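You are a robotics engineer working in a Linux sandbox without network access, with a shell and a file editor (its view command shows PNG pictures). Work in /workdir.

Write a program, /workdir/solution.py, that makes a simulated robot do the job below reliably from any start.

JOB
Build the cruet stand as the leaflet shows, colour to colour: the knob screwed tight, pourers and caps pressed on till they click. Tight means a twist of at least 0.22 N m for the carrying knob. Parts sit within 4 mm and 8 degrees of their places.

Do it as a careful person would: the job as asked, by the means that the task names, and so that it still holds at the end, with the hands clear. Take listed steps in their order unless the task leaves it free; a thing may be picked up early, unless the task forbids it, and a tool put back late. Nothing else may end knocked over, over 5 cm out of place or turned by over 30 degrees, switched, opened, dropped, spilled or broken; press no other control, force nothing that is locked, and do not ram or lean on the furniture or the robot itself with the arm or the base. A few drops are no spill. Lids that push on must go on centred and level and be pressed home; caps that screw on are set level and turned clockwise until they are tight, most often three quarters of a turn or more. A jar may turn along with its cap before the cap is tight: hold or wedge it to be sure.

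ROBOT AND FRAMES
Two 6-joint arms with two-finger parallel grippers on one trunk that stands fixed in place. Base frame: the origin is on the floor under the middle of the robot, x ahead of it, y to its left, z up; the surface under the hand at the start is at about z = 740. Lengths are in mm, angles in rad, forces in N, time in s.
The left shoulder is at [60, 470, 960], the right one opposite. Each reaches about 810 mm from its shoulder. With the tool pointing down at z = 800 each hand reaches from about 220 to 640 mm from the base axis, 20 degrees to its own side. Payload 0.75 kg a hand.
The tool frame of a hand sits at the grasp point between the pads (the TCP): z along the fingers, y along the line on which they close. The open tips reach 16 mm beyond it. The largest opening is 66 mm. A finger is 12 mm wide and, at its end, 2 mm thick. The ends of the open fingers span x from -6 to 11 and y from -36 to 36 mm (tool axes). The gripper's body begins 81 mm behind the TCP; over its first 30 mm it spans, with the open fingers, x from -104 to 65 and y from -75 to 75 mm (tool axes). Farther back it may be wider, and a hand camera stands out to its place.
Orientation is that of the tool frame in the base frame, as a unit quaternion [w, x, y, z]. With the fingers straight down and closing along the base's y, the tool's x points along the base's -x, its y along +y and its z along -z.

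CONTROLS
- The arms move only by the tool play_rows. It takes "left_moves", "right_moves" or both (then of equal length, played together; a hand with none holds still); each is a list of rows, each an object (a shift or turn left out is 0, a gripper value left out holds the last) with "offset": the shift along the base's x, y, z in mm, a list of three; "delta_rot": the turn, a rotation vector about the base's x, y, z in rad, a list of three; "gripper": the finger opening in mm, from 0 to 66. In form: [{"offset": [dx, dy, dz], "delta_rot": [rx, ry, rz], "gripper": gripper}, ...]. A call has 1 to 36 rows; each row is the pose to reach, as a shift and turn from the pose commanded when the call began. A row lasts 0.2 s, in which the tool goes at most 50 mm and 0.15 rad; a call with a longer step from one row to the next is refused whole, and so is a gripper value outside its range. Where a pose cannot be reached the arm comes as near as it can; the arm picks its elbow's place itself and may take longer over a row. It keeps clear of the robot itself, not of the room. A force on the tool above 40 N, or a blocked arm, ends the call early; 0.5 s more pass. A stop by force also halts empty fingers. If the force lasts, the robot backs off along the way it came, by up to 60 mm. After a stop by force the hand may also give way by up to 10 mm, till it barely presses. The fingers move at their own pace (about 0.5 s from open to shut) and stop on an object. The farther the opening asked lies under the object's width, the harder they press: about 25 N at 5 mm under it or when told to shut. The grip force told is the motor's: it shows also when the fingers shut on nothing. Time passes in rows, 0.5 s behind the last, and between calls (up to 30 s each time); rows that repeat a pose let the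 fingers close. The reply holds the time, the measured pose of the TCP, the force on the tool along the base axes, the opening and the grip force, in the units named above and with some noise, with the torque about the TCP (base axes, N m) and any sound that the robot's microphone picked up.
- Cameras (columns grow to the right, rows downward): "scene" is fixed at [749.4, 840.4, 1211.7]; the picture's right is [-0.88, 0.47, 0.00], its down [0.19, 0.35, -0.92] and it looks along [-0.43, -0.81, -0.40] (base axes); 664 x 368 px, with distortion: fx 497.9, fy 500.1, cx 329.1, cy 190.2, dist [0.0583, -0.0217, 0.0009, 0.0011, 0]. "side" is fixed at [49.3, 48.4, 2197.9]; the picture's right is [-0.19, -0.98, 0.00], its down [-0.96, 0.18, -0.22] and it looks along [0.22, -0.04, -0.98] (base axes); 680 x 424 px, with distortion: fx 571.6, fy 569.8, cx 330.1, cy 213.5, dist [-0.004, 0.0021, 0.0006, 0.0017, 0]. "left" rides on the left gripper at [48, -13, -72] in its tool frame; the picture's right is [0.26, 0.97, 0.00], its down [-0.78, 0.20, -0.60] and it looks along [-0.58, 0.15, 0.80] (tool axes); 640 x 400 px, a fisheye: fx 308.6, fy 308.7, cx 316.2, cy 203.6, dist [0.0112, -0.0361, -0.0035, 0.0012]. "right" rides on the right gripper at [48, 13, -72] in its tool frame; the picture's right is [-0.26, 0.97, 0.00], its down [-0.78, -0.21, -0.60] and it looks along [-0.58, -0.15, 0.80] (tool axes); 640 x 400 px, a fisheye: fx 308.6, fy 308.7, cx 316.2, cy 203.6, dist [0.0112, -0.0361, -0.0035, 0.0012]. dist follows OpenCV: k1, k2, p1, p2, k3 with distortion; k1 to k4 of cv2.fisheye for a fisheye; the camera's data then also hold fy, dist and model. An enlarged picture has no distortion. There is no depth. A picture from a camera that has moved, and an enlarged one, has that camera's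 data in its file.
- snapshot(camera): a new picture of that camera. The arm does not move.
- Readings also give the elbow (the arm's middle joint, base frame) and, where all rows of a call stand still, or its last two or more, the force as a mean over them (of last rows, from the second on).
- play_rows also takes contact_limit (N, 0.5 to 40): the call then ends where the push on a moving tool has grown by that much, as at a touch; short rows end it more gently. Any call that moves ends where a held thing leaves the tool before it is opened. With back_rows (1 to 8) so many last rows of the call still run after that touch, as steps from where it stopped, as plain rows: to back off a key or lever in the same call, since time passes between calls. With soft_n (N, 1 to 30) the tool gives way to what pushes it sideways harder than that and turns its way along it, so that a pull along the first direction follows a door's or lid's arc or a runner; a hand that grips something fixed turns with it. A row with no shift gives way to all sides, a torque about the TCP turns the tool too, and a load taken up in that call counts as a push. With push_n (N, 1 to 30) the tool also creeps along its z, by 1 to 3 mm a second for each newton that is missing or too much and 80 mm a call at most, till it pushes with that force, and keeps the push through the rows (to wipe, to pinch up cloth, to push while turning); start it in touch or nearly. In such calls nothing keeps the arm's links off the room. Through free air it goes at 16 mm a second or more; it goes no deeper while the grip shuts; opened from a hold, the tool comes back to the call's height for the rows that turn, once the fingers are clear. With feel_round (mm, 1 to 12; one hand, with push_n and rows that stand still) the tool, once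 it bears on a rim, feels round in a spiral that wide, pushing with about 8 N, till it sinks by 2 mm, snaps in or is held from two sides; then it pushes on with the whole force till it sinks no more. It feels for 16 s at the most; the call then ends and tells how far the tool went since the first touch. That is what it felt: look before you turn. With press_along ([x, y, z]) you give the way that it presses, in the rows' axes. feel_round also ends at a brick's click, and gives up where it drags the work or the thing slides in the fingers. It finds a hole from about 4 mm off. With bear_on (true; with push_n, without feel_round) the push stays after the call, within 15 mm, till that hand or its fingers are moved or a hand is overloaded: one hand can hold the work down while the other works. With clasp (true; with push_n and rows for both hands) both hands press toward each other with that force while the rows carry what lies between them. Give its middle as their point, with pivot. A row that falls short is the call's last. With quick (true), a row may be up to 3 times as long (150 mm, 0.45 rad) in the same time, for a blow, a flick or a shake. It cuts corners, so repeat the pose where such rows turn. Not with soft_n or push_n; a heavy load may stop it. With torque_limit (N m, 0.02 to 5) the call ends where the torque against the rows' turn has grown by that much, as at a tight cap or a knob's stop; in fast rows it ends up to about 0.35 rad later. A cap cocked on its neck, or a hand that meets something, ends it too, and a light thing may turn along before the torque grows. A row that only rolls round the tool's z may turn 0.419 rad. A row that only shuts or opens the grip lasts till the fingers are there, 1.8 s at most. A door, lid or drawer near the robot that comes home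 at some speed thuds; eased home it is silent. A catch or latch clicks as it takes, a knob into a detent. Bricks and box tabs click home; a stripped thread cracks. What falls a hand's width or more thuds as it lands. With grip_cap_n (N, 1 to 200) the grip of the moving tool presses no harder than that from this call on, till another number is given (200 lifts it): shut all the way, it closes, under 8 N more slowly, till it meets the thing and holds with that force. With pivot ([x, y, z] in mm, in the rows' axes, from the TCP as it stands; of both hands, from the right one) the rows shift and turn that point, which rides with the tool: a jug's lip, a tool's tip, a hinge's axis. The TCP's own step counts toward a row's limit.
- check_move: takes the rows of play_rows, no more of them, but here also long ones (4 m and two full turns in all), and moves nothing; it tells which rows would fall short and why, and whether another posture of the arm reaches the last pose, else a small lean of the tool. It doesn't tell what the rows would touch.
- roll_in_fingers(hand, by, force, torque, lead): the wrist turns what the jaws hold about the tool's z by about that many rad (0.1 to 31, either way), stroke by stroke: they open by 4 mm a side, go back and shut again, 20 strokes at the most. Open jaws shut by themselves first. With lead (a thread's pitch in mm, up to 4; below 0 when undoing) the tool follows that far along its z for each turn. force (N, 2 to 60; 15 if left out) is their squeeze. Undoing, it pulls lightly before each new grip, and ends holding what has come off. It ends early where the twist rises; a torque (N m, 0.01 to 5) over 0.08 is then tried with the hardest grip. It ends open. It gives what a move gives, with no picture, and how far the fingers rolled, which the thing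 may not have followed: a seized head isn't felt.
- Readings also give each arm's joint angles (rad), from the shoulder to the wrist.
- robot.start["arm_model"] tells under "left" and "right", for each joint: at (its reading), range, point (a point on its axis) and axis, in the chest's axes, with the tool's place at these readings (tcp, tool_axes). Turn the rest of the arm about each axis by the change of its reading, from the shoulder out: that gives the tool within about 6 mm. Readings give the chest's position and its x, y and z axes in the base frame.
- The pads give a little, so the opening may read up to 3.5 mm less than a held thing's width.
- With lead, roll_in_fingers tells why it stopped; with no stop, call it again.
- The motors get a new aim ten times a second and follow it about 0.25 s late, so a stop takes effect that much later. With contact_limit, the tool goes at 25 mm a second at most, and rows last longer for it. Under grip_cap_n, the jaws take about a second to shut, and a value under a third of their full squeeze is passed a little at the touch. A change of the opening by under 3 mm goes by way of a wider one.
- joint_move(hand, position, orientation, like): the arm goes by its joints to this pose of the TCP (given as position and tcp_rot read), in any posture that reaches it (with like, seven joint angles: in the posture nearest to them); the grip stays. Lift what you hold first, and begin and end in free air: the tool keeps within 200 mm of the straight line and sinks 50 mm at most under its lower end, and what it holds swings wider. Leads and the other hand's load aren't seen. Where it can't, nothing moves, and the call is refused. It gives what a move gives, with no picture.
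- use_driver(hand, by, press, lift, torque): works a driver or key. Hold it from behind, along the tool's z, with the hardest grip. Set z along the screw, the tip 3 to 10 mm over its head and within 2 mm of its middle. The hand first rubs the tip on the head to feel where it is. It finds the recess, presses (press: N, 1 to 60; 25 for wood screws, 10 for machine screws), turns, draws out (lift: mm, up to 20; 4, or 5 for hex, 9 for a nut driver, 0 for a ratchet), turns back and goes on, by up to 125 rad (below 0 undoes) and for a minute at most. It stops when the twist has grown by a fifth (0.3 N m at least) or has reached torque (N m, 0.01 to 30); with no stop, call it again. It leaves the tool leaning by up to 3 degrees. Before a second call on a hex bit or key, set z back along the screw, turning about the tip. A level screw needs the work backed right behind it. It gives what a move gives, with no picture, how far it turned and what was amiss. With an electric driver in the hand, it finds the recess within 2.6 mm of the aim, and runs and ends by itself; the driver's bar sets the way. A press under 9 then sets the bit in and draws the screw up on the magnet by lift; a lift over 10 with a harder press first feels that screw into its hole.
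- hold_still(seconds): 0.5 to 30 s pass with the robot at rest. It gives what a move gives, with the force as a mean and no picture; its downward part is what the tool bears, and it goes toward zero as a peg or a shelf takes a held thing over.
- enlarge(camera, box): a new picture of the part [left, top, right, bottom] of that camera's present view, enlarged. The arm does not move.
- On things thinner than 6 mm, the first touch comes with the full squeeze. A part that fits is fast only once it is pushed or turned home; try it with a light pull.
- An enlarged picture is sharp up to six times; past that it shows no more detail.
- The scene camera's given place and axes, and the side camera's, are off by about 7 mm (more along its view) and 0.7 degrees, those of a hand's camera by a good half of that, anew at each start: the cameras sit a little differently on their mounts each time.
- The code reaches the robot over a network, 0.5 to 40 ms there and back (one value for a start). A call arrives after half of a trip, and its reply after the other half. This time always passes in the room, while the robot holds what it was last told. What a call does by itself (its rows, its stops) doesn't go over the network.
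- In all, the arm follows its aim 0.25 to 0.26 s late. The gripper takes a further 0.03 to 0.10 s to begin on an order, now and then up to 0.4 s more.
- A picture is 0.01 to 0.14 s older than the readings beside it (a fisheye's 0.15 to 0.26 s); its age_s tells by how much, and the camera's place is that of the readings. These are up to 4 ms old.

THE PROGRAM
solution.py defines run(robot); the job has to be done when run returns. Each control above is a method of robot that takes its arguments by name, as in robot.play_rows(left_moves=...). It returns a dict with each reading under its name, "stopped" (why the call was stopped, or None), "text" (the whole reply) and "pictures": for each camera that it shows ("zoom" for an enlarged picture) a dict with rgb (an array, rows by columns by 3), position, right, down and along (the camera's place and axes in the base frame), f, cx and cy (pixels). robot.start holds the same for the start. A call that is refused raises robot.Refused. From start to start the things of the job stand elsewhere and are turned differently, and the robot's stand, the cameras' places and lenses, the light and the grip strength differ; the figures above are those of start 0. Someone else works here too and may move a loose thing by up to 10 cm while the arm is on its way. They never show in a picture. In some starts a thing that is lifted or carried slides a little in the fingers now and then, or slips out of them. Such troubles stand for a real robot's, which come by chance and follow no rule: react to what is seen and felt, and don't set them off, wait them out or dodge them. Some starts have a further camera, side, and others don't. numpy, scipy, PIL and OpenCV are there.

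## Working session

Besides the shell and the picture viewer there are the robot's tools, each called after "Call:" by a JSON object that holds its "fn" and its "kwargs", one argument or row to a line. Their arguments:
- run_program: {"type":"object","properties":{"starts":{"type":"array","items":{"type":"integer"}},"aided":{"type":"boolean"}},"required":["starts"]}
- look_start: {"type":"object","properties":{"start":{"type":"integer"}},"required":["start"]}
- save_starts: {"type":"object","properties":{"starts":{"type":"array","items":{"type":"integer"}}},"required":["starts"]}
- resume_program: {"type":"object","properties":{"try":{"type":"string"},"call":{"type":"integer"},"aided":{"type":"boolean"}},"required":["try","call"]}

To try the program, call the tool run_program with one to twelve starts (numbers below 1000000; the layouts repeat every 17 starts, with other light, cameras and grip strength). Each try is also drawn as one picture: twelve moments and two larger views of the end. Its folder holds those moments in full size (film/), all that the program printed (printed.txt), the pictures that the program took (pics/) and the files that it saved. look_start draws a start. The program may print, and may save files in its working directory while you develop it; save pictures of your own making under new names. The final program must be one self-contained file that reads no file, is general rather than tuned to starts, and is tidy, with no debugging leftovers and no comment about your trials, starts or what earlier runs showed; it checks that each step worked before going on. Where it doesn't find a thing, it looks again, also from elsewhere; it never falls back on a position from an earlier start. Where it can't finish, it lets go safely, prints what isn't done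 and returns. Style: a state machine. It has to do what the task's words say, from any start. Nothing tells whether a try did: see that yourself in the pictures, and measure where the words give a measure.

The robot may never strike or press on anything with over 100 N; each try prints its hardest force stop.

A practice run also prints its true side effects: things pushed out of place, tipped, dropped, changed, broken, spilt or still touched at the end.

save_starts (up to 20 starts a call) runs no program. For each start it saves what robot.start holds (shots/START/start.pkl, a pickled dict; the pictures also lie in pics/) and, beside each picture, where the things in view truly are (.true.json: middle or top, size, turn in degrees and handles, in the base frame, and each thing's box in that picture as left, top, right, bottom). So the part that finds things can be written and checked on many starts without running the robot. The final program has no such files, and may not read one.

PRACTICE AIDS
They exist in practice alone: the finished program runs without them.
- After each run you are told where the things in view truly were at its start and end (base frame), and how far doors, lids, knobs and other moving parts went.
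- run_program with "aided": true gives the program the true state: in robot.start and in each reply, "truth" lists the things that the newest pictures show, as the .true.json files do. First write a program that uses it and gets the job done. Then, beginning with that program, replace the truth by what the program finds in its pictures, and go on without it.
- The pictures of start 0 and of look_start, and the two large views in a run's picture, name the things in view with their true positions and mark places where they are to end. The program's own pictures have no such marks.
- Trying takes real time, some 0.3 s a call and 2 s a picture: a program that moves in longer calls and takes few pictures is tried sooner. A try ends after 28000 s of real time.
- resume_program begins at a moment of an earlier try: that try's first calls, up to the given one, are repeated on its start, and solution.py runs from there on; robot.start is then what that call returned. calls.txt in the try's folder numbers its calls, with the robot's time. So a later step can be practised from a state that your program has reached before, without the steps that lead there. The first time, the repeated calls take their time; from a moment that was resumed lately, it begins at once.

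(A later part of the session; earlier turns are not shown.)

Call:
{"fn": "run_program", "kwargs": {
  "starts": [171],
  "aided": true
}}

```text
start 171: the program ran to its end; ended at 149 s after 120 calls; force stops 0; side effects: cs wine is still touched; picture: runs/014_start171/film.png
truly, at the start (base frame, mm): cruet stand middle [513.0, 20.0, 823.0], turned -8.0 degrees; olive oil cruet middle [496.0, 464.0, 802.0], turned 67.0 degrees; sesame oil cruet middle [295.0, 231.0, 802.0], turned 53.0 degrees; wine vinegar cruet middle [609.0, 407.0, 810.0], turned -128.0 degrees; cider vinegar cruet middle [489.0, 229.0, 810.0], turned 24.0 degrees; beech column middle [516.0, 295.0, 799.0], turned -90.0 degrees; neck guard middle [534.0, -200.0, 756.0], turned -90.0 degrees; beech collar middle [333.0, 90.0, 746.0], turned 33.0 degrees; brass washer middle [371.0, 295.0, 757.0], turned -90.0 degrees; carrying knob middle [381.0, 415.0, 782.0], turned 50.0 degrees; green pourer middle [486.0, -380.0, 768.0], turned -69.0 degrees; yellow pourer middle [302.0, -78.0, 768.0], turned -150.0 degrees; red pourer middle [301.0, -382.0, 768.0], turned -130.0 degrees; blue pourer middle [290.0, -273.0, 768.0], turned 45.0 degrees; green dust cap middle [403.0, -122.0, 757.0], turned -39.0 degrees; yellow dust cap middle [369.0, -389.0, 749.0], turned 107.0 degrees
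truly, at the end (base frame, mm): cruet stand middle [513.0, 20.0, 823.0], turned -8.0 degrees; olive oil cruet middle [496.0, 464.0, 802.0], turned 67.0 degrees; sesame oil cruet middle [295.0, 231.0, 802.0], turned 53.0 degrees; wine vinegar cruet middle [574.0, 10.0, 831.0], turned 74.0 degrees; cider vinegar cruet middle [489.0, 229.0, 810.0], turned 24.0 degrees; beech column middle [516.0, 295.0, 799.0], turned -90.0 degrees; neck guard middle [534.0, -200.0, 756.0], turned -90.0 degrees; beech collar middle [333.0, 90.0, 746.0], turned 33.0 degrees; brass washer middle [371.0, 295.0, 757.0], turned -90.0 degrees; carrying knob middle [381.0, 415.0, 782.0], turned 50.0 degrees; green pourer middle [486.0, -380.0, 768.0], turned -69.0 degrees; yellow pourer middle [302.0, -78.0, 768.0], turned -150.0 degrees; red pourer middle [301.0, -382.0, 768.0], turned -130.0 degrees; blue pourer middle [290.0, -273.0, 768.0], turned 45.0 degrees; green dust cap middle [403.0, -122.0, 757.0], turned -39.0 degrees; yellow dust cap middle [369.0, -389.0, 749.0], turned 107.0 degrees
```

```bash
cd /workdir; cat runs/014*/log.txt | grep -v checkpoint | head -120
```

```text
   0    0.0 == SURVEY  real 0
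  88   74.0 calib (np.float64(0.21328428725096069), 604) sta0.81 cru0.61 cru0.61 cru0.69 cru0.62 col0.86 kno0.82 pou0.88 pou0.89 pou0.93 pou0.74 gua0.92 col0.91 was0.83 cap0.90 cap0.93 cap0.95 cap0.90
  88   74.0 == CHOOSE  real 95
  88   74.0 == LOOK red cruet real 95
  91  106.5 look | red cruet m0.61 d[ 0.1  0.  -0.3] t0.1 
  91  106.5 == REACH red cruet real 108
  91  106.5 pick l0.9 l60 h72 w48 True
  94  115.0 reach | red cruet m0.55 d[0.  0.2 0.2] t0.0 | link [ 0.1 -0.5 -0.6]
  94  115.0 == GRASP red cruet real 114
  95  116.4 grasp miss [-1.1 -0.3 -7.4]
  96  117.3 grasp miss [-0.7  1.6 -2.2]
  97  118.2 grasp miss [-1.2 -0.3 -3.7]
  98  119.1 grasp miss [ 1.3 -0.3  1.3]
  99  120.8 closed 47.3 33.3 48
 100  122.1 == CARRY red cruet real 120
 100  122.1 place l1.0 l60 h-86 w48
 100  122.1 watch r-1.0 l43 h60 w0
 103  127.6 stand | stand m0.85 d[-0.5  0.4  0.4] t0.0 
 105  139.9 == ALIGN red cruet real 135
 108  141.0 measure | red cruet m0.35 d[-0.1 -1.1 -0. ] t0.3 | stand m0.76 d[-0.1 -0.4 -0.2] t0.0 | link [-0.2 -0.9 -0.5]
 112  143.3 measure | red cruet m0.46 d[ 0.  -1.   0.8] t1.1 | stand m0.72 d[0.2 0.7 0.3] t0.0 | link [ 0.1 -0.2 -0.5]
 112  143.3 == INSERT red cruet real 141
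 112  143.3 miss [  0.4   3.2 -21.3]
 113  144.4 lower 17 [  1.4  -1.3 -15. ]
 114  145.3 lower 14 [  0.   -0.4 -15. ]
 115  146.2 lower 10 [ -1.    1.  -14.1]
 116  147.1 lower 6 [-0.8  1.  -8.2]
 117  148.0 lower 4 [-1.4  0.9 -8.2]
 120  149.1 measure | red cruet m0.53 d[ 0.2 -1.9  1. ] t1.0 | stand m0.69 d[0.1 0.2 0.2] t0.0 | link [ 0.1  0.2 -0.2]
 120  149.1 miss [-1.4  3.  -8.9]
 120  149.1 CRASH Traceback (most recent call last):
  File "solution.py", line 47, in run
    else: job.run()
          ~~~~~~~^^
  File "/tmp/lib_3417.py", line 1595, in run
    self.state = getattr(self, self.state.name.lower())()
                 ~~~~~~~~~~~~~~~~~~~~~~~~~~~~~~~~~~~~~~^^
  File "/tmp/lib_3417.py", line 1773, in insert
    raise Setback(f"the {self.part} did not go in")
lib.Setback: the red cruet did not go in

 120  149.1 END real 147.65
```

```bash
cd /workdir && cat > dev/m.py <<'EOF'
import sys,cv2,numpy as np
size=int(sys.argv[1]); cols=int(sys.argv[2]); T=[]
for f in sys.argv[3:]:
    im=cv2.imread(f)
    for t in np.hsplit(im,im.shape[1]//im.shape[0]):
        t=cv2.resize(t,(size,size),interpolation=cv2.INTER_AREA); cv2.putText(t,f.split('/')[-1][:-4],(4,14),0,.5,(255,255,255),1); T.append(t)
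T+=[T[0]*0]*(-len(T)%cols)
cv2.imwrite('/workdir/dev/a.png',np.vstack([np.hstack(T[i:i+cols]) for i in range(0,len(T),cols)]))
EOF
python dev/m.py 440 3 runs/014*/look/*.jpg
```

```text
(no output)
```

View /workdir/dev/a.png

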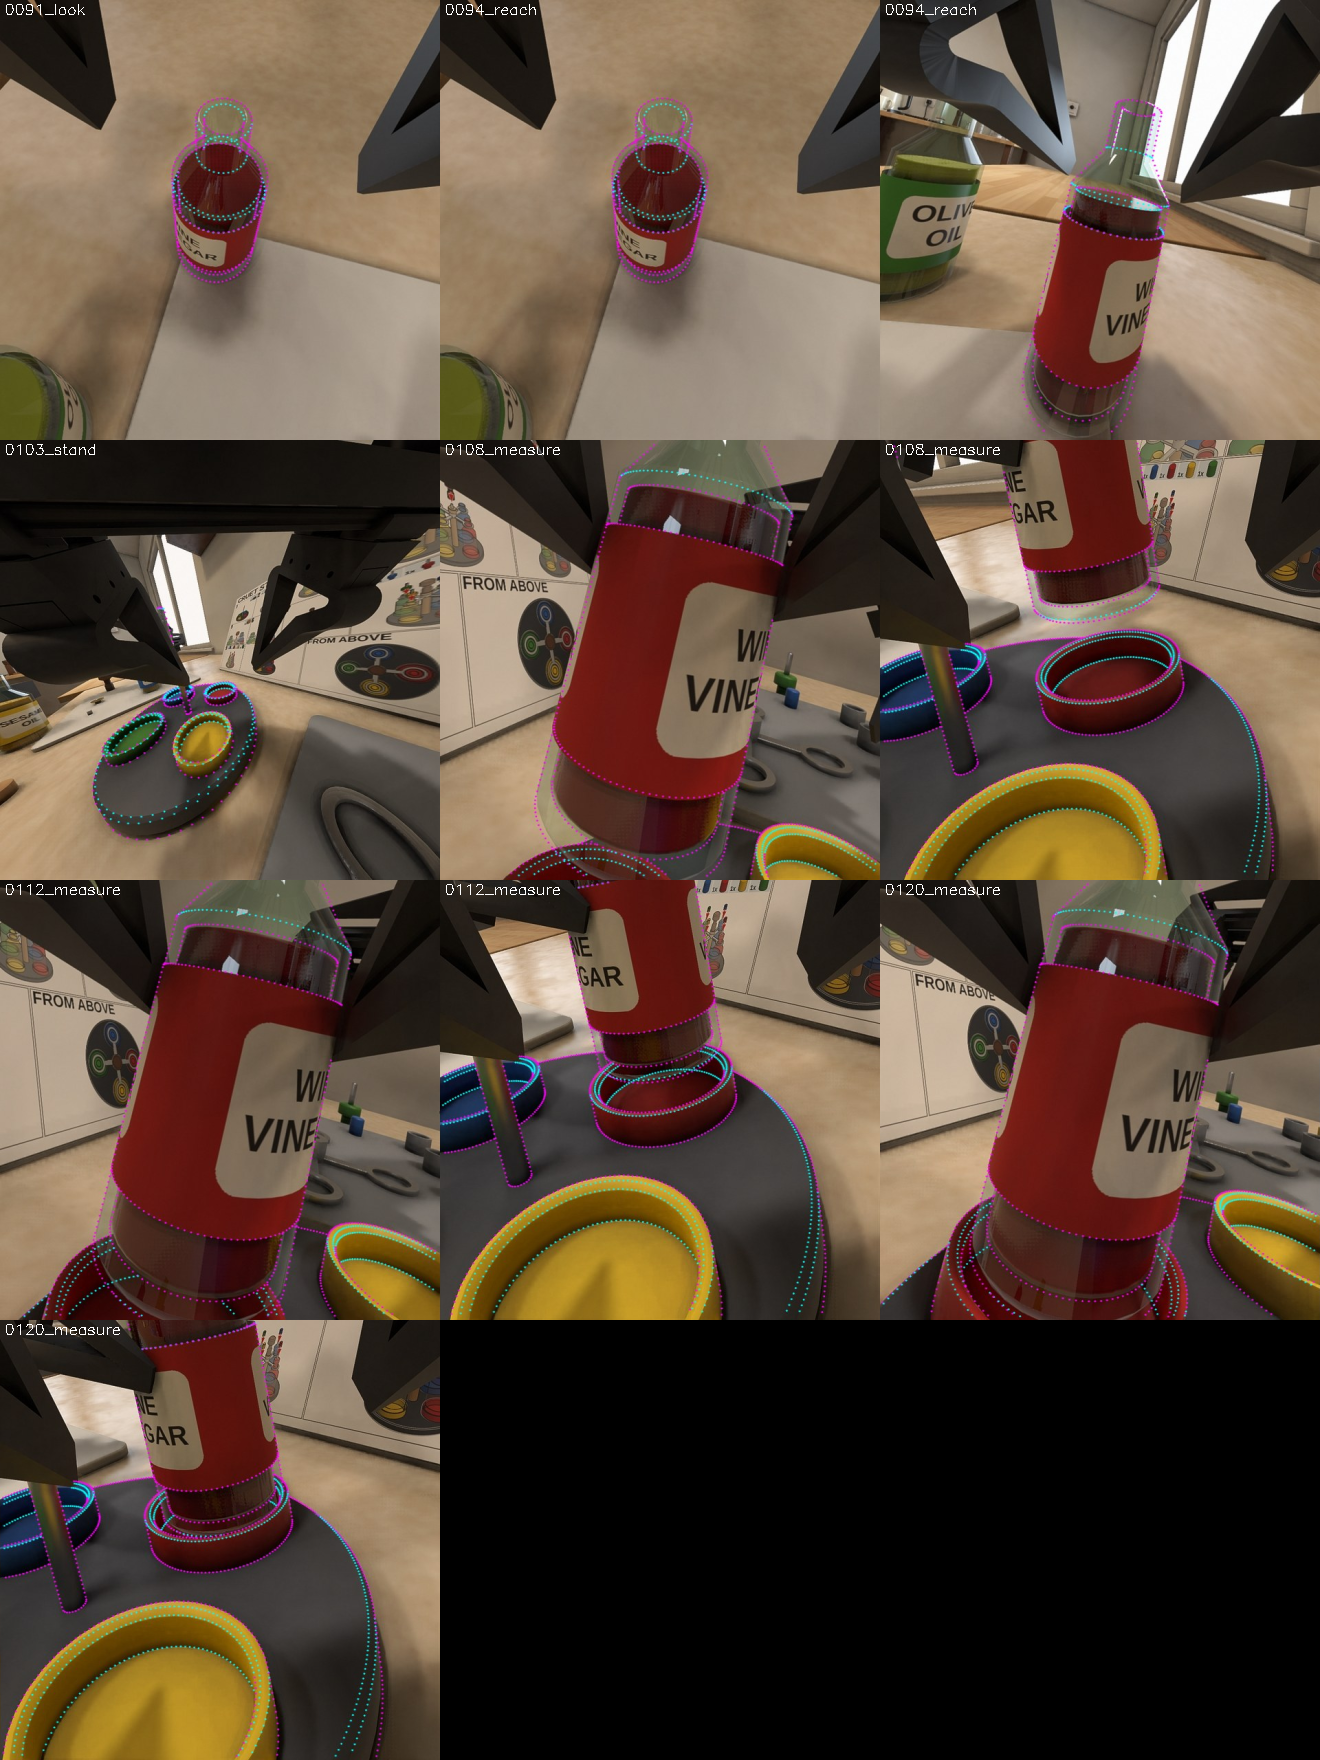

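```bash
cd /workdir; wc -l src/*.py dev/*.py; cat src/a_head.py src/b_arm.py
```

```text
   106 src/a_head.py
   130 src/b_arm.py
   253 src/b_shapes.py
    67 src/b_zparts.py
   197 src/c_view.py
   104 src/c_zfit.py
   150 src/d_rig.py
   219 src/e_find.py
    86 src/f_scene.py
   247 src/g_plan.py
   244 src/h_job.py
    50 dev/devrun.py
    18 dev/draw.py
    32 dev/exp_fine.py
    47 dev/exp_geo.py
    13 dev/exp_survey.py
     6 dev/f1.py
     9 dev/f2.py
     8 dev/f3.py
     8 dev/f4.py
    38 dev/fit2.py
    66 dev/fitm.py
     8 dev/g6.py
    15 dev/geo1.py
    31 dev/geo2.py
    30 dev/kin.py
     9 dev/lf.py
    28 dev/lib.py
     8 dev/m.py
    15 dev/mont.py
    10 dev/offl.py
    18 dev/order_survey.py
    18 dev/p1.py
    55 dev/pick_survey.py
    10 dev/prep_sv.py
    92 dev/sfm.py
    26 dev/stiff.py
    16 dev/t1.py
     6 dev/t10.py
    12 dev/t2.py
    10 dev/t3.py
    15 dev/t4.py
    25 dev/t5.py
    34 dev/t6.py
    17 dev/t7.py
    21 dev/t8.py
    16 dev/t9.py
    27 dev/tcal.py
     8 dev/truth.py
  2678 total
"""Builds the cruet stand with two arms, by the pictures of the two hand cameras."""

import itertools
from dataclasses import dataclass, replace
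from enum import Enum, auto
from functools import cached_property, lru_cache

import cv2
import numpy as np
from scipy import fft, ndimage, sparse
from scipy.spatial import ConvexHull, cKDTree
from scipy.spatial.transform import Rotation

# --------------------------------------------------------------------------- geometry

TABLE_Z = 740.0
UP = np.array([0.0, 0.0, 1.0])


def dot(a, b):
    return np.einsum("...i,...i->...", a, b)


def norm(v):
    return np.sqrt(dot(v, v))


def unit(v):
    return v / (norm(v)[..., None] + 1e-12)


def cross(a, b):
    a, b, next_, last = np.asarray(a), np.asarray(b), (1, 2, 0), (2, 0, 1)
    return a.take(next_, -1) * b.take(last, -1) - a.take(last, -1) * b.take(next_, -1)


def rot_x(a):
    c, s = np.cos(a), np.sin(a)
    return np.array([[1, 0, 0], [0, c, -s], [0, s, c]])


def rot_y(a):
    c, s = np.cos(a), np.sin(a)
    return np.array([[c, 0, s], [0, 1, 0], [-s, 0, c]])


def rot_z(a):
    c, s = np.cos(a), np.sin(a)
    return np.array([[c, -s, 0], [s, c, 0], [0, 0, 1]])


def rot_of(vector):
    return cv2.Rodrigues(np.array(vector, float))[0]


def vector_of(rot):
    return Rotation.from_matrix(rot).as_rotvec()


def rot_between(a, b):
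    """The smallest turn that takes the direction a to the direction b."""
    axis = cross(a, b)
    if norm(axis) < 1e-9:
        return np.eye(3) if np.dot(a, b) > 0 else rot_x(np.pi)
    return rot_of(unit(axis) * np.arctan2(norm(axis), np.dot(a, b)))


def angle_between(a, b):
    return np.arctan2(norm(cross(a, b)), np.dot(a, b))


def frame(position=(0, 0, 0), rot=None):
    pose = np.eye(4)
    pose[:3, 3] = position
    if rot is not None:
        pose[:3, :3] = rot
    return pose


def inverse(pose):
    return frame(-pose[:3, 3] @ pose[:3, :3], pose[:3, :3].T)


def apply(pose, points):
    return np.asarray(points) @ pose[:3, :3].T + pose[:3, 3]


def shifted(pose, offset):
    return frame(pose[:3, 3] + offset, pose[:3, :3])


def turned(pose, rot, about):
    """The pose after a turn (base axes) about a point."""
    return frame(about + rot @ (pose[:3, 3] - about), rot @ pose[:3, :3])


def skew(v):
    """Cross-product matrices of a stack of vectors."""
    return cross(np.eye(3), v[..., None, :])


def ring(radius, z, count):
    a = (np.arange(count) + 0.5) * 2 * np.pi / count
    return np.c_[radius * np.cos(a), radius * np.sin(a), np.full(count, float(z))]


# --------------------------------------------------------------------------- the arms

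UPPER_ARM, FOREARM, HAND_LENGTH = 305.86, 300.03, 199.76
UPPER_ARM_RISE = 1.375
WRIST_TO_TOOL = np.array([[0.0, 0, 1], [0, 1, 0], [-1, 0, 0]])
JOINT_LOW = np.array([-2.95, -1.7, 0.5, -2.95, 0.25, -2.95])
JOINT_HIGH = np.array([2.95, 1.19, 3.0, 2.95, 2.1, 2.95])
SLACK = np.array([0.09, 0.028, 0.1, 0.09, 0.09, 0.09])  # by how much a correction may pass these
OUTWARD_LEAN = 0.125  # the most that an upper arm may lean toward the wall
JOINT_PLAY = np.array([4.2, 12.0, 10.0, 3.4, 2.5, 7.5]) * 1e-3  # rad of aim lost to friction
JOINT_SAG = np.array([[0, 0, 0], [18.5, 7.5, 2], [0, 10, 5], [0, 0, 11], [0, 0, 5], [0, 0, 0]]) * 1e-3
JOINT_STIFFNESS = np.array([60.0, 300.0, 300.0, 13.0, 40.0, 12.0]) * 1e3  # N mm per rad
OPEN = 66.0
PAD = np.array([2.0, 0.0, 8.0])  # middle of the pads, in the tool frame


def tool_rot(heading, lean):
    """Tool axes with level jaws; the fingers lean from straight down toward the heading."""
    return rot_z(heading) @ rot_y(np.pi - lean)


def camera_pose(picture):
    axes = np.array([picture["right"], picture["down"], picture["along"]], float).T
    return frame(picture["position"], Rotation.from_matrix(axes).as_matrix())


class Linkage:
    """Kinematics of one arm, in terms of its joint readings."""

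    def __init__(self, shoulder):
        self.shoulder = np.array(shoulder, float)
        self.footing = np.eye(3)  # how the arm's foot is tilted
        self.offsets = np.zeros(6)  # true joint angles minus their readings

    def chain(self, q):
        """Elbow, wrist, the six joint axes and the tool's pose."""
        q = q + self.offsets
        waist = self.footing @ rot_z(q[0])
        elbow = self.shoulder + waist @ rot_y(q[1] - UPPER_ARM_RISE)[:, 0] * UPPER_ARM
        forearm = waist @ rot_y(q[1] + q[2] - np.pi / 2) @ rot_x(q[3])
        wrist = elbow + forearm[:, 0] * FOREARM
        hand = forearm @ rot_y(q[4]) @ rot_x(q[5])
        axes = np.array([waist[:, 2], waist[:, 1], waist[:, 1],
                         forearm[:, 0], forearm[:, 1], hand[:, 0]])
        return elbow, wrist, axes, frame(wrist + hand[:, 0] * HAND_LENGTH, hand @ WRIST_TO_TOOL)

    def fk(self, q):
        return self.chain(q)[3]

    def jacobian(self, q, point=None):
        """Shift and turn of a point that rides with the tool, for each joint."""
        elbow, wrist, axes, tool = self.chain(q)
        pivots = np.array([self.shoulder, self.shoulder, elbow, wrist, wrist, wrist])
        point = tool[:3, 3] if point is None else point
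        return np.c_[cross(axes, point - pivots), axes].T

    def ik(self, tool, lenient=False):
        """Joint readings for a tool pose, or None where it is out of comfortable reach."""
        wrist = (tool[:3, 3] - tool[:3, 2] * HAND_LENGTH - self.shoulder) @ self.footing
        span = np.sqrt(wrist @ wrist)
        if not 150 < span < UPPER_ARM + FOREARM:
            return None
        heading, rise = np.arctan2(wrist[1], wrist[0]), np.arcsin(wrist[2] / span)
        upper = np.arccos((UPPER_ARM**2 + span**2 - FOREARM**2) / (2 * UPPER_ARM * span))
        lower = np.arccos((FOREARM**2 + span**2 - UPPER_ARM**2) / (2 * FOREARM * span))
        shoulder = UPPER_ARM_RISE - rise - upper
        m = (self.footing @ rot_z(heading) @ rot_y(lower - rise)).T @ tool[:3, :3] @ WRIST_TO_TOOL.T
        q = np.array([heading, shoulder, np.pi / 2 - shoulder - rise + lower,
                      np.arctan2(m[1, 0], -m[2, 0]), np.arccos(min(1.0, max(-1.0, m[0, 0]))),
                      np.arctan2(m[0, 1], m[0, 2])]) - self.offsets
        outward = np.sin(min(shoulder, 0)) * np.sin(heading) * np.sign(self.shoulder[1])
        within = (np.maximum(JOINT_LOW - q, q - JOINT_HIGH) < lenient * SLACK).all()
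        return q if within and outward < OUTWARD_LEAN + 0.03 * lenient else None

    def sag(self, q):
        """How far the arm's weight pulls each joint from its aim."""
        elbow, wrist, axes, tool = self.chain(q)
        links = unit(np.array([elbow - self.shoulder, wrist - elbow, tool[:3, 2]]))
        return (axes @ cross(links, -UP).T * JOINT_SAG).sum(1)


class Arm(Linkage):
    """An arm as it truly is, with its camera and its last known state."""

    def __init__(self, name, start):
        self.name = name
        self.side = 1 if name == "left" else -1
        super().__init__([60.0, 470.0 * self.side, 960.0])
        self.told = Linkage(self.shoulder)  # the arm as its controller takes it to be
        self.signs = np.array([-self.side, 1, 1, -self.side, 1, -self.side])
        self.read(start)
        self.aim = self.q - self.sag(self.q)
        self.way = np.zeros(6)  # from -1 to 1, the side of its play that each joint's aim is on
        self.lens = start["pictures"][name]
        self.told_mount = inverse(self.told.fk(self.q)) @ camera_pose(self.lens)
        self.mount_error = np.eye(4)
        self.gain = np.ones(3)  # the camera's white balance
        self.held = None

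    def read(self, reply):
        """Blend the coarse joint readings with the finer reading of the tool's pose."""
        coarse = np.delete(reply[self.name + "_joint angles"], 2) * self.signs
        tool = self.told.fk(coarse)
        rot = Rotation.from_quat(np.roll(reply[self.name + "_tcp_rot"], -1)).as_matrix()
        miss = np.r_[reply[self.name + "_position"] - tool[:3, 3], vector_of(rot @ tool[:3, :3].T)]
        weight = np.array([5.0] * 3 + [1500.0] * 3)
        jac = self.told.jacobian(coarse) * weight[:, None]
        self.q = coarse + np.linalg.solve(jac.T @ jac + np.eye(6) * 1800.0**2,
                                          jac.T @ (miss * weight))
        self.opening = reply[self.name + "_opening"]
        self.grip_force = reply[self.name + "_gripper_force"]

    def take_up_play(self, step):
        """The change of aim that lets the joints start on this step."""
        way, self.way = self.way, np.clip(self.way + step / 0.001, -1, 1)
        return (self.way - way) * JOINT_PLAY

    def strain(self, q, wrench):
        """The change of aim with which the pads exert a force and torque."""
        return self.jacobian(q, apply(self.fk(q), PAD)).T @ wrench / JOINT_STIFFNESS

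    @property
    def tool(self):
        return self.fk(self.q)

    @property
    def mount(self):
        return self.told_mount @ self.mount_error
```

```bash
cd /workdir; cat src/b_shapes.py src/b_zparts.py
```

```text
# --------------------------------------------------------------------------- solids

FAR = 45.0  # distances beyond this do not matter
CREASE = 0.35  # weight of an inner edge, beside 1 for an outline


class Lathe:
    """A turned solid. Its profile of (radius, height) runs out along the foot, up and back in."""

    GRID = 0.5

    def __init__(self, profile, colour, at=(0, 0), weight=1.0):
        self.colour, self.weight = colour, weight
        self.at = np.r_[at, 0.0]
        self.starts = np.array(profile, float)
        self.steps = np.roll(self.starts, -1, 0) - self.starts
        self.normals = unit(self.steps[:, ::-1] * [1, -1])
        (_, foot), (radius, top) = self.starts.min(0), self.starts.max(0)
        self.low, self.high = self.at + [-radius, -radius, foot], self.at + [radius, radius, top]
        self.real = self.starts[:, 0] + self.steps[:, 0] / 2 > 0
        self.convex = dot(np.roll(self.normals, 1, 0), self.steps) < 0
        faces = np.c_[self.starts, self.steps, self.normals, dot(self.normals, self.starts)]
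        self.faces = faces[self.real].T[..., None]

    @cached_property
    def depth_table(self):
        corners = (self.starts + [FAR, FAR - self.low[2]]) / self.GRID
        inside = np.zeros((corners.max(0)[::-1] + FAR / self.GRID).astype(int), np.uint8)
        cv2.fillPoly(inside, [np.round(corners).astype(np.int32)], 1)
        table = ndimage.distance_transform_edt(1 - inside) - ndimage.distance_transform_edt(inside)
        return table[:, int(FAR / self.GRID):] * self.GRID

    def distance(self, points):
        table = self.depth_table
        column = np.hypot(points[:, 0] - self.at[0], points[:, 1] - self.at[1]) / self.GRID + 0.5
        row = (points[:, 2] - self.low[2] + FAR) / self.GRID + 0.5
        return table[np.clip(row.astype(int), 0, len(table) - 1),
                     np.minimum(column.astype(int), table.shape[1] - 1)]

    def hides(self, points, eye):
        """Which of the points have this solid between them and the eye."""
        (x, y, z), (dx, dy, dz) = (points - self.at).T, unit(eye - points).T
        r0, z0, dr, dh, out, up, level = self.faces
        level = level - up * z
        a = out**2 * (dx * dx + dy * dy) - (up * dz) ** 2 + 1e-12
        b = out**2 * (dx * x + dy * y) + level * up * dz
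        root = np.sqrt(np.maximum(b * b - a * (out**2 * (x * x + y * y) - level**2), 0))
        t = np.array([-b - root, -b + root]) / a
        r, h = np.sqrt((x + t * dx) ** 2 + (y + t * dy) ** 2) - r0, z + t * dz - z0
        share = (r * dr + h * dh) / (dr * dr + dh * dh)
        on_face = (abs(r * out + h * up) < 1e-3) & (abs(share - 0.5) <= 0.5)
        return (on_face & (t > 0.8) & (t < norm(eye - points))).any((0, 1))

    @lru_cache(maxsize=None)
    def rim_points(self, spacing):
        """Points along the rims: their corner of the profile, spoke, place and outward way."""
        counts = np.where(self.starts[:, 0] > 0, 8 + 2 * np.pi * self.starts[:, 0] // spacing, 0)
        k = np.repeat(np.arange(len(counts)), counts.astype(int))
        spokes = np.vstack([ring(1, 0, int(n)) for n in counts if n])
        way = self.normals[k - 1] + self.normals[k]
        return (k, spokes, self.at + spokes * self.starts[k, :1] + UP * self.starts[k, 1:],
                spokes * way[:, :1] + UP * way[:, 1:])

    def edges(self, eye, spacing):
        """Points of the rims and limbs that face the eye: place, tangent, outward way, weight."""
        k, spokes, points, ways = self.rim_points(2 ** (round(2 * np.log2(spacing)) / 2))
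        eye = eye - self.at
        out, up = self.normals.T
        level, sight = dot(self.normals, self.starts) - up * eye[2], spokes @ eye
        before, after = sight * out[k - 1] > level[k - 1], sight * out[k] > level[k]
        weights = np.where(before & after, CREASE, (before | after) & self.convex[k])
        reach = level / (out * norm(eye[:2]) + 1e-12)
        counts = (norm(self.steps) / spacing + 0.5).astype(int) * (self.real & (abs(reach) < 1))
        i = np.repeat(np.arange(len(counts)), 2 * counts)
        number = np.arange(len(i)) - 2 * (np.cumsum(counts) - counts)[i]
        spots = self.starts[i] + self.steps[i] * ((number // 2 + 0.5) / counts[i])[:, None]
        turn = np.arctan2(eye[1], eye[0]) + np.arccos(reach[i]) * (number % 2 * 2 - 1)
        limbs, keep = np.array([np.cos(turn), np.sin(turn), 0 * turn]).T, weights > 0
        return (np.concatenate([points[keep], self.at + limbs * spots[:, :1] + UP * spots[:, 1:]]),
                cross(UP, np.concatenate([spokes[keep], limbs])),
                np.concatenate([ways[keep], limbs * out[i, None] + UP * up[i, None]]),
                np.concatenate([weights[keep], np.ones(len(i))]))

    def skin(self, spacing):
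        spots = [start + step * t for start, step in zip(self.starts, self.steps)
                 for t in np.arange(0, 1, spacing / norm(step))]
        return self.at + np.vstack([ring(r, z, 1 + int(2 * np.pi * r / spacing)) for r, z in spots])


class Block:
    """A convex solid, given by its corners."""

    def __init__(self, corners, colour=None, weight=1.0):
        self.colour, self.weight = colour, weight
        self.corners = np.array(corners, float)
        self.low, self.high = self.corners.min(0), self.corners.max(0)
        self.hull = ConvexHull(self.corners)
        self.planes = np.unique(self.hull.equations.round(6), axis=0)

    @classmethod
    def box(cls, xs, ys, zs, colour=None, weight=1.0):
        return cls(list(itertools.product(xs, ys, zs)), colour, weight)

    def distance(self, points):
        return (points @ self.planes[:, :3].T + self.planes[:, 3]).max(1)

    def hides(self, points, eye):
        here = points @ self.planes[:, :3].T + self.planes[:, 3]
        rise = (eye - points) @ self.planes[:, :3].T + 1e-9
        enter = np.where(rise < 0, -here / rise, 0).max(1).clip(0)
        leave = np.where(rise > 0, -here / rise, 1).min(1).clip(None, 1)
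        return (leave - enter) * norm(eye - points) > 0.5

    @lru_cache(maxsize=None)
    def rim_points(self, spacing):
        """Points along the sharp edges: place, tangent and the planes of the two faces."""
        faces, rows = self.hull.equations, []
        for i, neighbours in enumerate(self.hull.neighbors):
            for corner, j in enumerate(neighbours):
                if i < j and faces[i, :3] @ faces[j, :3] < 0.5:
                    a, b = self.corners[np.delete(self.hull.simplices[i], corner)]
                    n = 1 + int(norm(b - a) / spacing)
                    rows += [np.r_[a + (b - a) * (k + 0.5) / n, unit(b - a), faces[i], faces[j]]
                             for k in range(n)]
        return np.hsplit(np.array(rows), [3, 6, 10])

    def edges(self, eye, spacing):
        points, tangents, one, two = self.rim_points(2 ** (round(2 * np.log2(spacing)) / 2))
        facing = sum(face[:, :3] @ eye + face[:, 3] > 0 for face in (one, two))
        keep = facing > 0
        return points[keep], tangents[keep], (one + two)[keep, :3], np.where(facing[keep] > 1, CREASE, 1)

    def skin(self, spacing):
        points = [self.corners]
        for face in self.corners[self.hull.simplices]:
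            n = 1 + int(2 * norm(face - np.roll(face, 1, 0)).max() / spacing)
            i, j = np.triu_indices(n + 1)
            points.append(np.c_[i, j - i, n - j] @ face / n)
        points = np.vstack(points)
        keep = np.unique(np.floor(points / spacing), axis=0, return_index=True)[1]
        return np.vstack([self.corners, points[keep]])


@dataclass(eq=False)
class Body:
    """Solids that move as one."""

    pieces: list
    pose: np.ndarray = None

    @cached_property
    def bounds(self):
        return (np.min([p.low for p in self.pieces], 0), np.max([p.high for p in self.pieces], 0))

    @cached_property
    def radius(self):
        return norm(self.bounds[1] - self.bounds[0]) / 2

    @cached_property
    def skin(self):
        return np.vstack([piece.skin(5.0) for piece in self.pieces])

    @property
    def height(self):
        return self.bounds[1][2]

    @property
    def foot(self):
        return self.pose[:3, 3]

    @property
    def axis(self):
        return self.pose[:3, 2]

    @property
    def middle(self):
        return apply(self.pose, (self.bounds[0] + self.bounds[1]) / 2)

    def gap(self, points, limit=FAR):
        """The distance of the nearest of these points, or the limit if that is less."""
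        local = (points - self.foot) @ self.pose[:3, :3]
        local = local[((local > self.bounds[0] - limit) & (local < self.bounds[1] + limit)).all(1)]
        if not len(local):
            return limit
        return min(limit, *(piece.distance(local).min() for piece in self.pieces))

    def hides(self, points, eye):
        hidden = np.zeros(len(points), bool)
        points, eye = (points - self.foot) @ self.pose[:3, :3], (eye - self.foot) @ self.pose[:3, :3]
        sight = unit(points - eye)
        for piece in self.pieces:
            if piece.colour != "glass":
                toward, size = (piece.low + piece.high) / 2 - eye, piece.high - piece.low
                near = toward @ toward - (sight @ toward) ** 2 < size @ size / 4
                if near.any():
                    hidden[near] |= piece.hides(points[near], eye)
        return hidden

    def may_hide(self, other, eye):
        own, aim = self.middle - eye, other.middle - eye
        share = min(1.0, max(0.0, own @ aim / (aim @ aim)))
        return norm(own - share * aim) < self.radius + share * other.radius


class Space:
    """The free space between some bodies."""

    def __init__(self, bodies):
        self.bodies = bodies
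        boxes = np.array([apply(b.pose, list(itertools.product(*zip(*b.bounds)))) for b in bodies])
        self.low, self.high = boxes.min(1), boxes.max(1)

    def gap(self, points, limit):
        near = ((self.low < points.max(0) + limit) & (self.high > points.min(0) - limit)).all(1)
        return min([limit] + [body.gap(points, limit) for body in itertools.compress(self.bodies, near)])


# Sections of a finger: z, least and most x, and its two faces measured from the pad.
FINGER = [(15.5, -2.5, 9, 0, 2), (0, -7, 12, 1, 9), (-30, -19.5, 19.5, 3, 23),
          (-52, -27, 28.5, 4.5, 27.5), (-75, -23, 23, 5, 31)]


@lru_cache(maxsize=None)
def finger_blocks(opening):
    return [Block([(x, side * (opening / 2 + y), z) for z, *row in FINGER
                   for x in row[:2] for y in row[2:]]) for side in (-1, 1)]


@lru_cache(maxsize=None)
def palm_blocks(side):
    """The rail, the motor, the bracket, the wrist and, last, the camera."""
    bracket = [(-104, -96), (-116, -119), (-75, -139), (-38, -136), (-38, -120)]
    return [Block.box((-30, 26), (-77, 77), (-100, -73)),
            Block.box((-42, 20), (-28, 28), (-137, -85)),
            Block([(x, y, z) for x, z in bracket for y in (-28, 28)]),
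            Block(np.vstack([ring(42, -137, 8), ring(42, -228, 8)])),
            Block.box((26, 65), (-25 * side, -2 * side), (-93, -69))]


@lru_cache(maxsize=None)
def hand_skin(side, opening):
    tips = [block.skin(3.0) for block in finger_blocks(0)]
    fingers = np.vstack([np.vstack([tip[tip[:, 2] > -12], block.skin(6.0)]) + [0, s * opening / 2, 0]
                         for s, tip, block in zip((-1, 1), tips, finger_blocks(0))])
    palm = [block.skin(11.0) for block in palm_blocks(side)]
    return np.vstack([fingers] + [points + 3 * unit(points - points.mean(0)) for points in palm])


def hand_body(arm, tool, opening):
    """The hand as something that blocks a view."""
    return Body(finger_blocks(round(opening)) + palm_blocks(arm.side)[:-1], tool)


# --------------------------------------------------------------------------- the parts

COLOURS = ("green", "yellow", "red", "blue")  # the seats, counter-clockwise from the stand's x
LIQUIDS = {"green": "olive", "yellow": "yellow", "red": "red", "blue": "yellow"}
SEAT_SPOTS = dict(zip(COLOURS, [(60, 0), (0, 60), (-60, 0), (0, -60)]))
DECK_Z, SEAT_Z, ROD_TOP = 18.0, 18.3, 166.0
TRAY_HEIGHT = 8.0


def tube(inner, outer, foot, top):
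    return [(inner, foot), (outer, foot), (outer, top), (inner, top)]


@lru_cache(maxsize=None)
def pieces_of(kind, colour=None):
    """The solids of a part. Its origin is the middle of its foot, its axis z."""
    if kind == "stand":
        deck = [(0, 0), (94.9, 0), (94.9, 16), (93.3, DECK_Z), (0, DECK_Z)]
        rod = [(0, DECK_Z), (3.9, DECK_Z), (3.9, ROD_TOP - 1.2), (2.9, ROD_TOP), (0, ROD_TOP)]
        seat = [(0, DECK_Z), (28.3, DECK_Z), (28.3, 30), (26.3, 30), (25.1, 28.3), (25.1, SEAT_Z),
                (0, SEAT_Z)]
        return [Lathe(deck, "slate"), Lathe(rod, "steel"),
                *[Lathe(seat, name, spot) for name, spot in SEAT_SPOTS.items()]]
    if kind == "cruet":
        glass = [(0, 0), (22, 0), (23.9, 2), (23.9, 82), (11.9, 102), (11.9, 125), (8.5, 125),
                 (8.5, 102), (0, 102)]
        return [Lathe(glass, "glass", weight=0.5), Lathe(tube(23.9, 24.1, 19, 69), colour),
                Lathe(tube(0, 21, 5.4, 79.6), LIQUIDS[colour])]
    if kind == "guard":
        spoke = Block.box((9, 42), (-4.5, 4.5), (0, 3.2))
        return [Lathe(tube(4.8, 10.4, 0, 16), "steel"),
                *[Lathe(tube(13.6, 18.9, 0, 4), "steel", spot) for spot in SEAT_SPOTS.values()],
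                *[Block(spoke.corners @ rot_z(k * np.pi / 2), "steel") for k in range(4)]]
    if kind == "pourer":
        plug = [(0, 0), (6.6, 0), (8.2, 2), (8.2, 14), (13.4, 14), (13.4, 25), (12, 27), (0, 27)]
        spout = [(0, 27), (3.4, 27), (3.4, 54.5), (2.4, 56), (0, 56)]
        return [Lathe(plug, colour), Lathe(spout, "steel")]
    if kind == "knob":
        return [Lathe([(0, 0), (10.9, 0), (10.9, 22), (7.9, 26), (7.9, 40), (16.9, 47.5),
                       (16.9, 64), (12.9, 68), (0, 68)], "walnut")]
    if kind == "cap":
        return [Lathe([(3.7, 0), (6.9, 0), (6.9, 17), (6.2, 18), (0, 18), (0, 14), (3.7, 14)], colour)]
    if kind == "tray":
        cups = [Lathe(tube(0, 11, 8, 24), None, (-55, y), 0.3) for y in (-90, -30, 30, 90)]
        pegs = [Lathe(tube(0, 3.5, 8, 15), None, (-115, y), 0.3) for y in (-90, -30, 30, 90)]
        posts = [Lathe(tube(0, 3.5, 8, 18), None, (-105, y), 0.3) for y in (0, -70)]
        return [Block.box((-150, 150), (-130, 130), (0, TRAY_HEIGHT)),
                *(cups + pegs if colour == "grey" else posts)]
    if kind == "washer":
        return [Lathe(tube(4.5, 11.9, 0, 2), "yellow")]
    return [Lathe(tube(4.9, 9.9, 0, 103) if kind == "column" else tube(4.9, 13.1, 0, 12), "beech")]


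class Part(Body):
    """A thing on the table, as the program believes it to be."""

    def __init__(self, kind, colour=None, pose=None):
        super().__init__(pieces_of(kind, colour), pose)
        self.kind, self.colour = kind, colour

    def __str__(self):
        return f"{self.colour} {self.kind}" if self.colour else self.kind

    def at(self, pose):
        return Part(self.kind, self.colour, pose)
```

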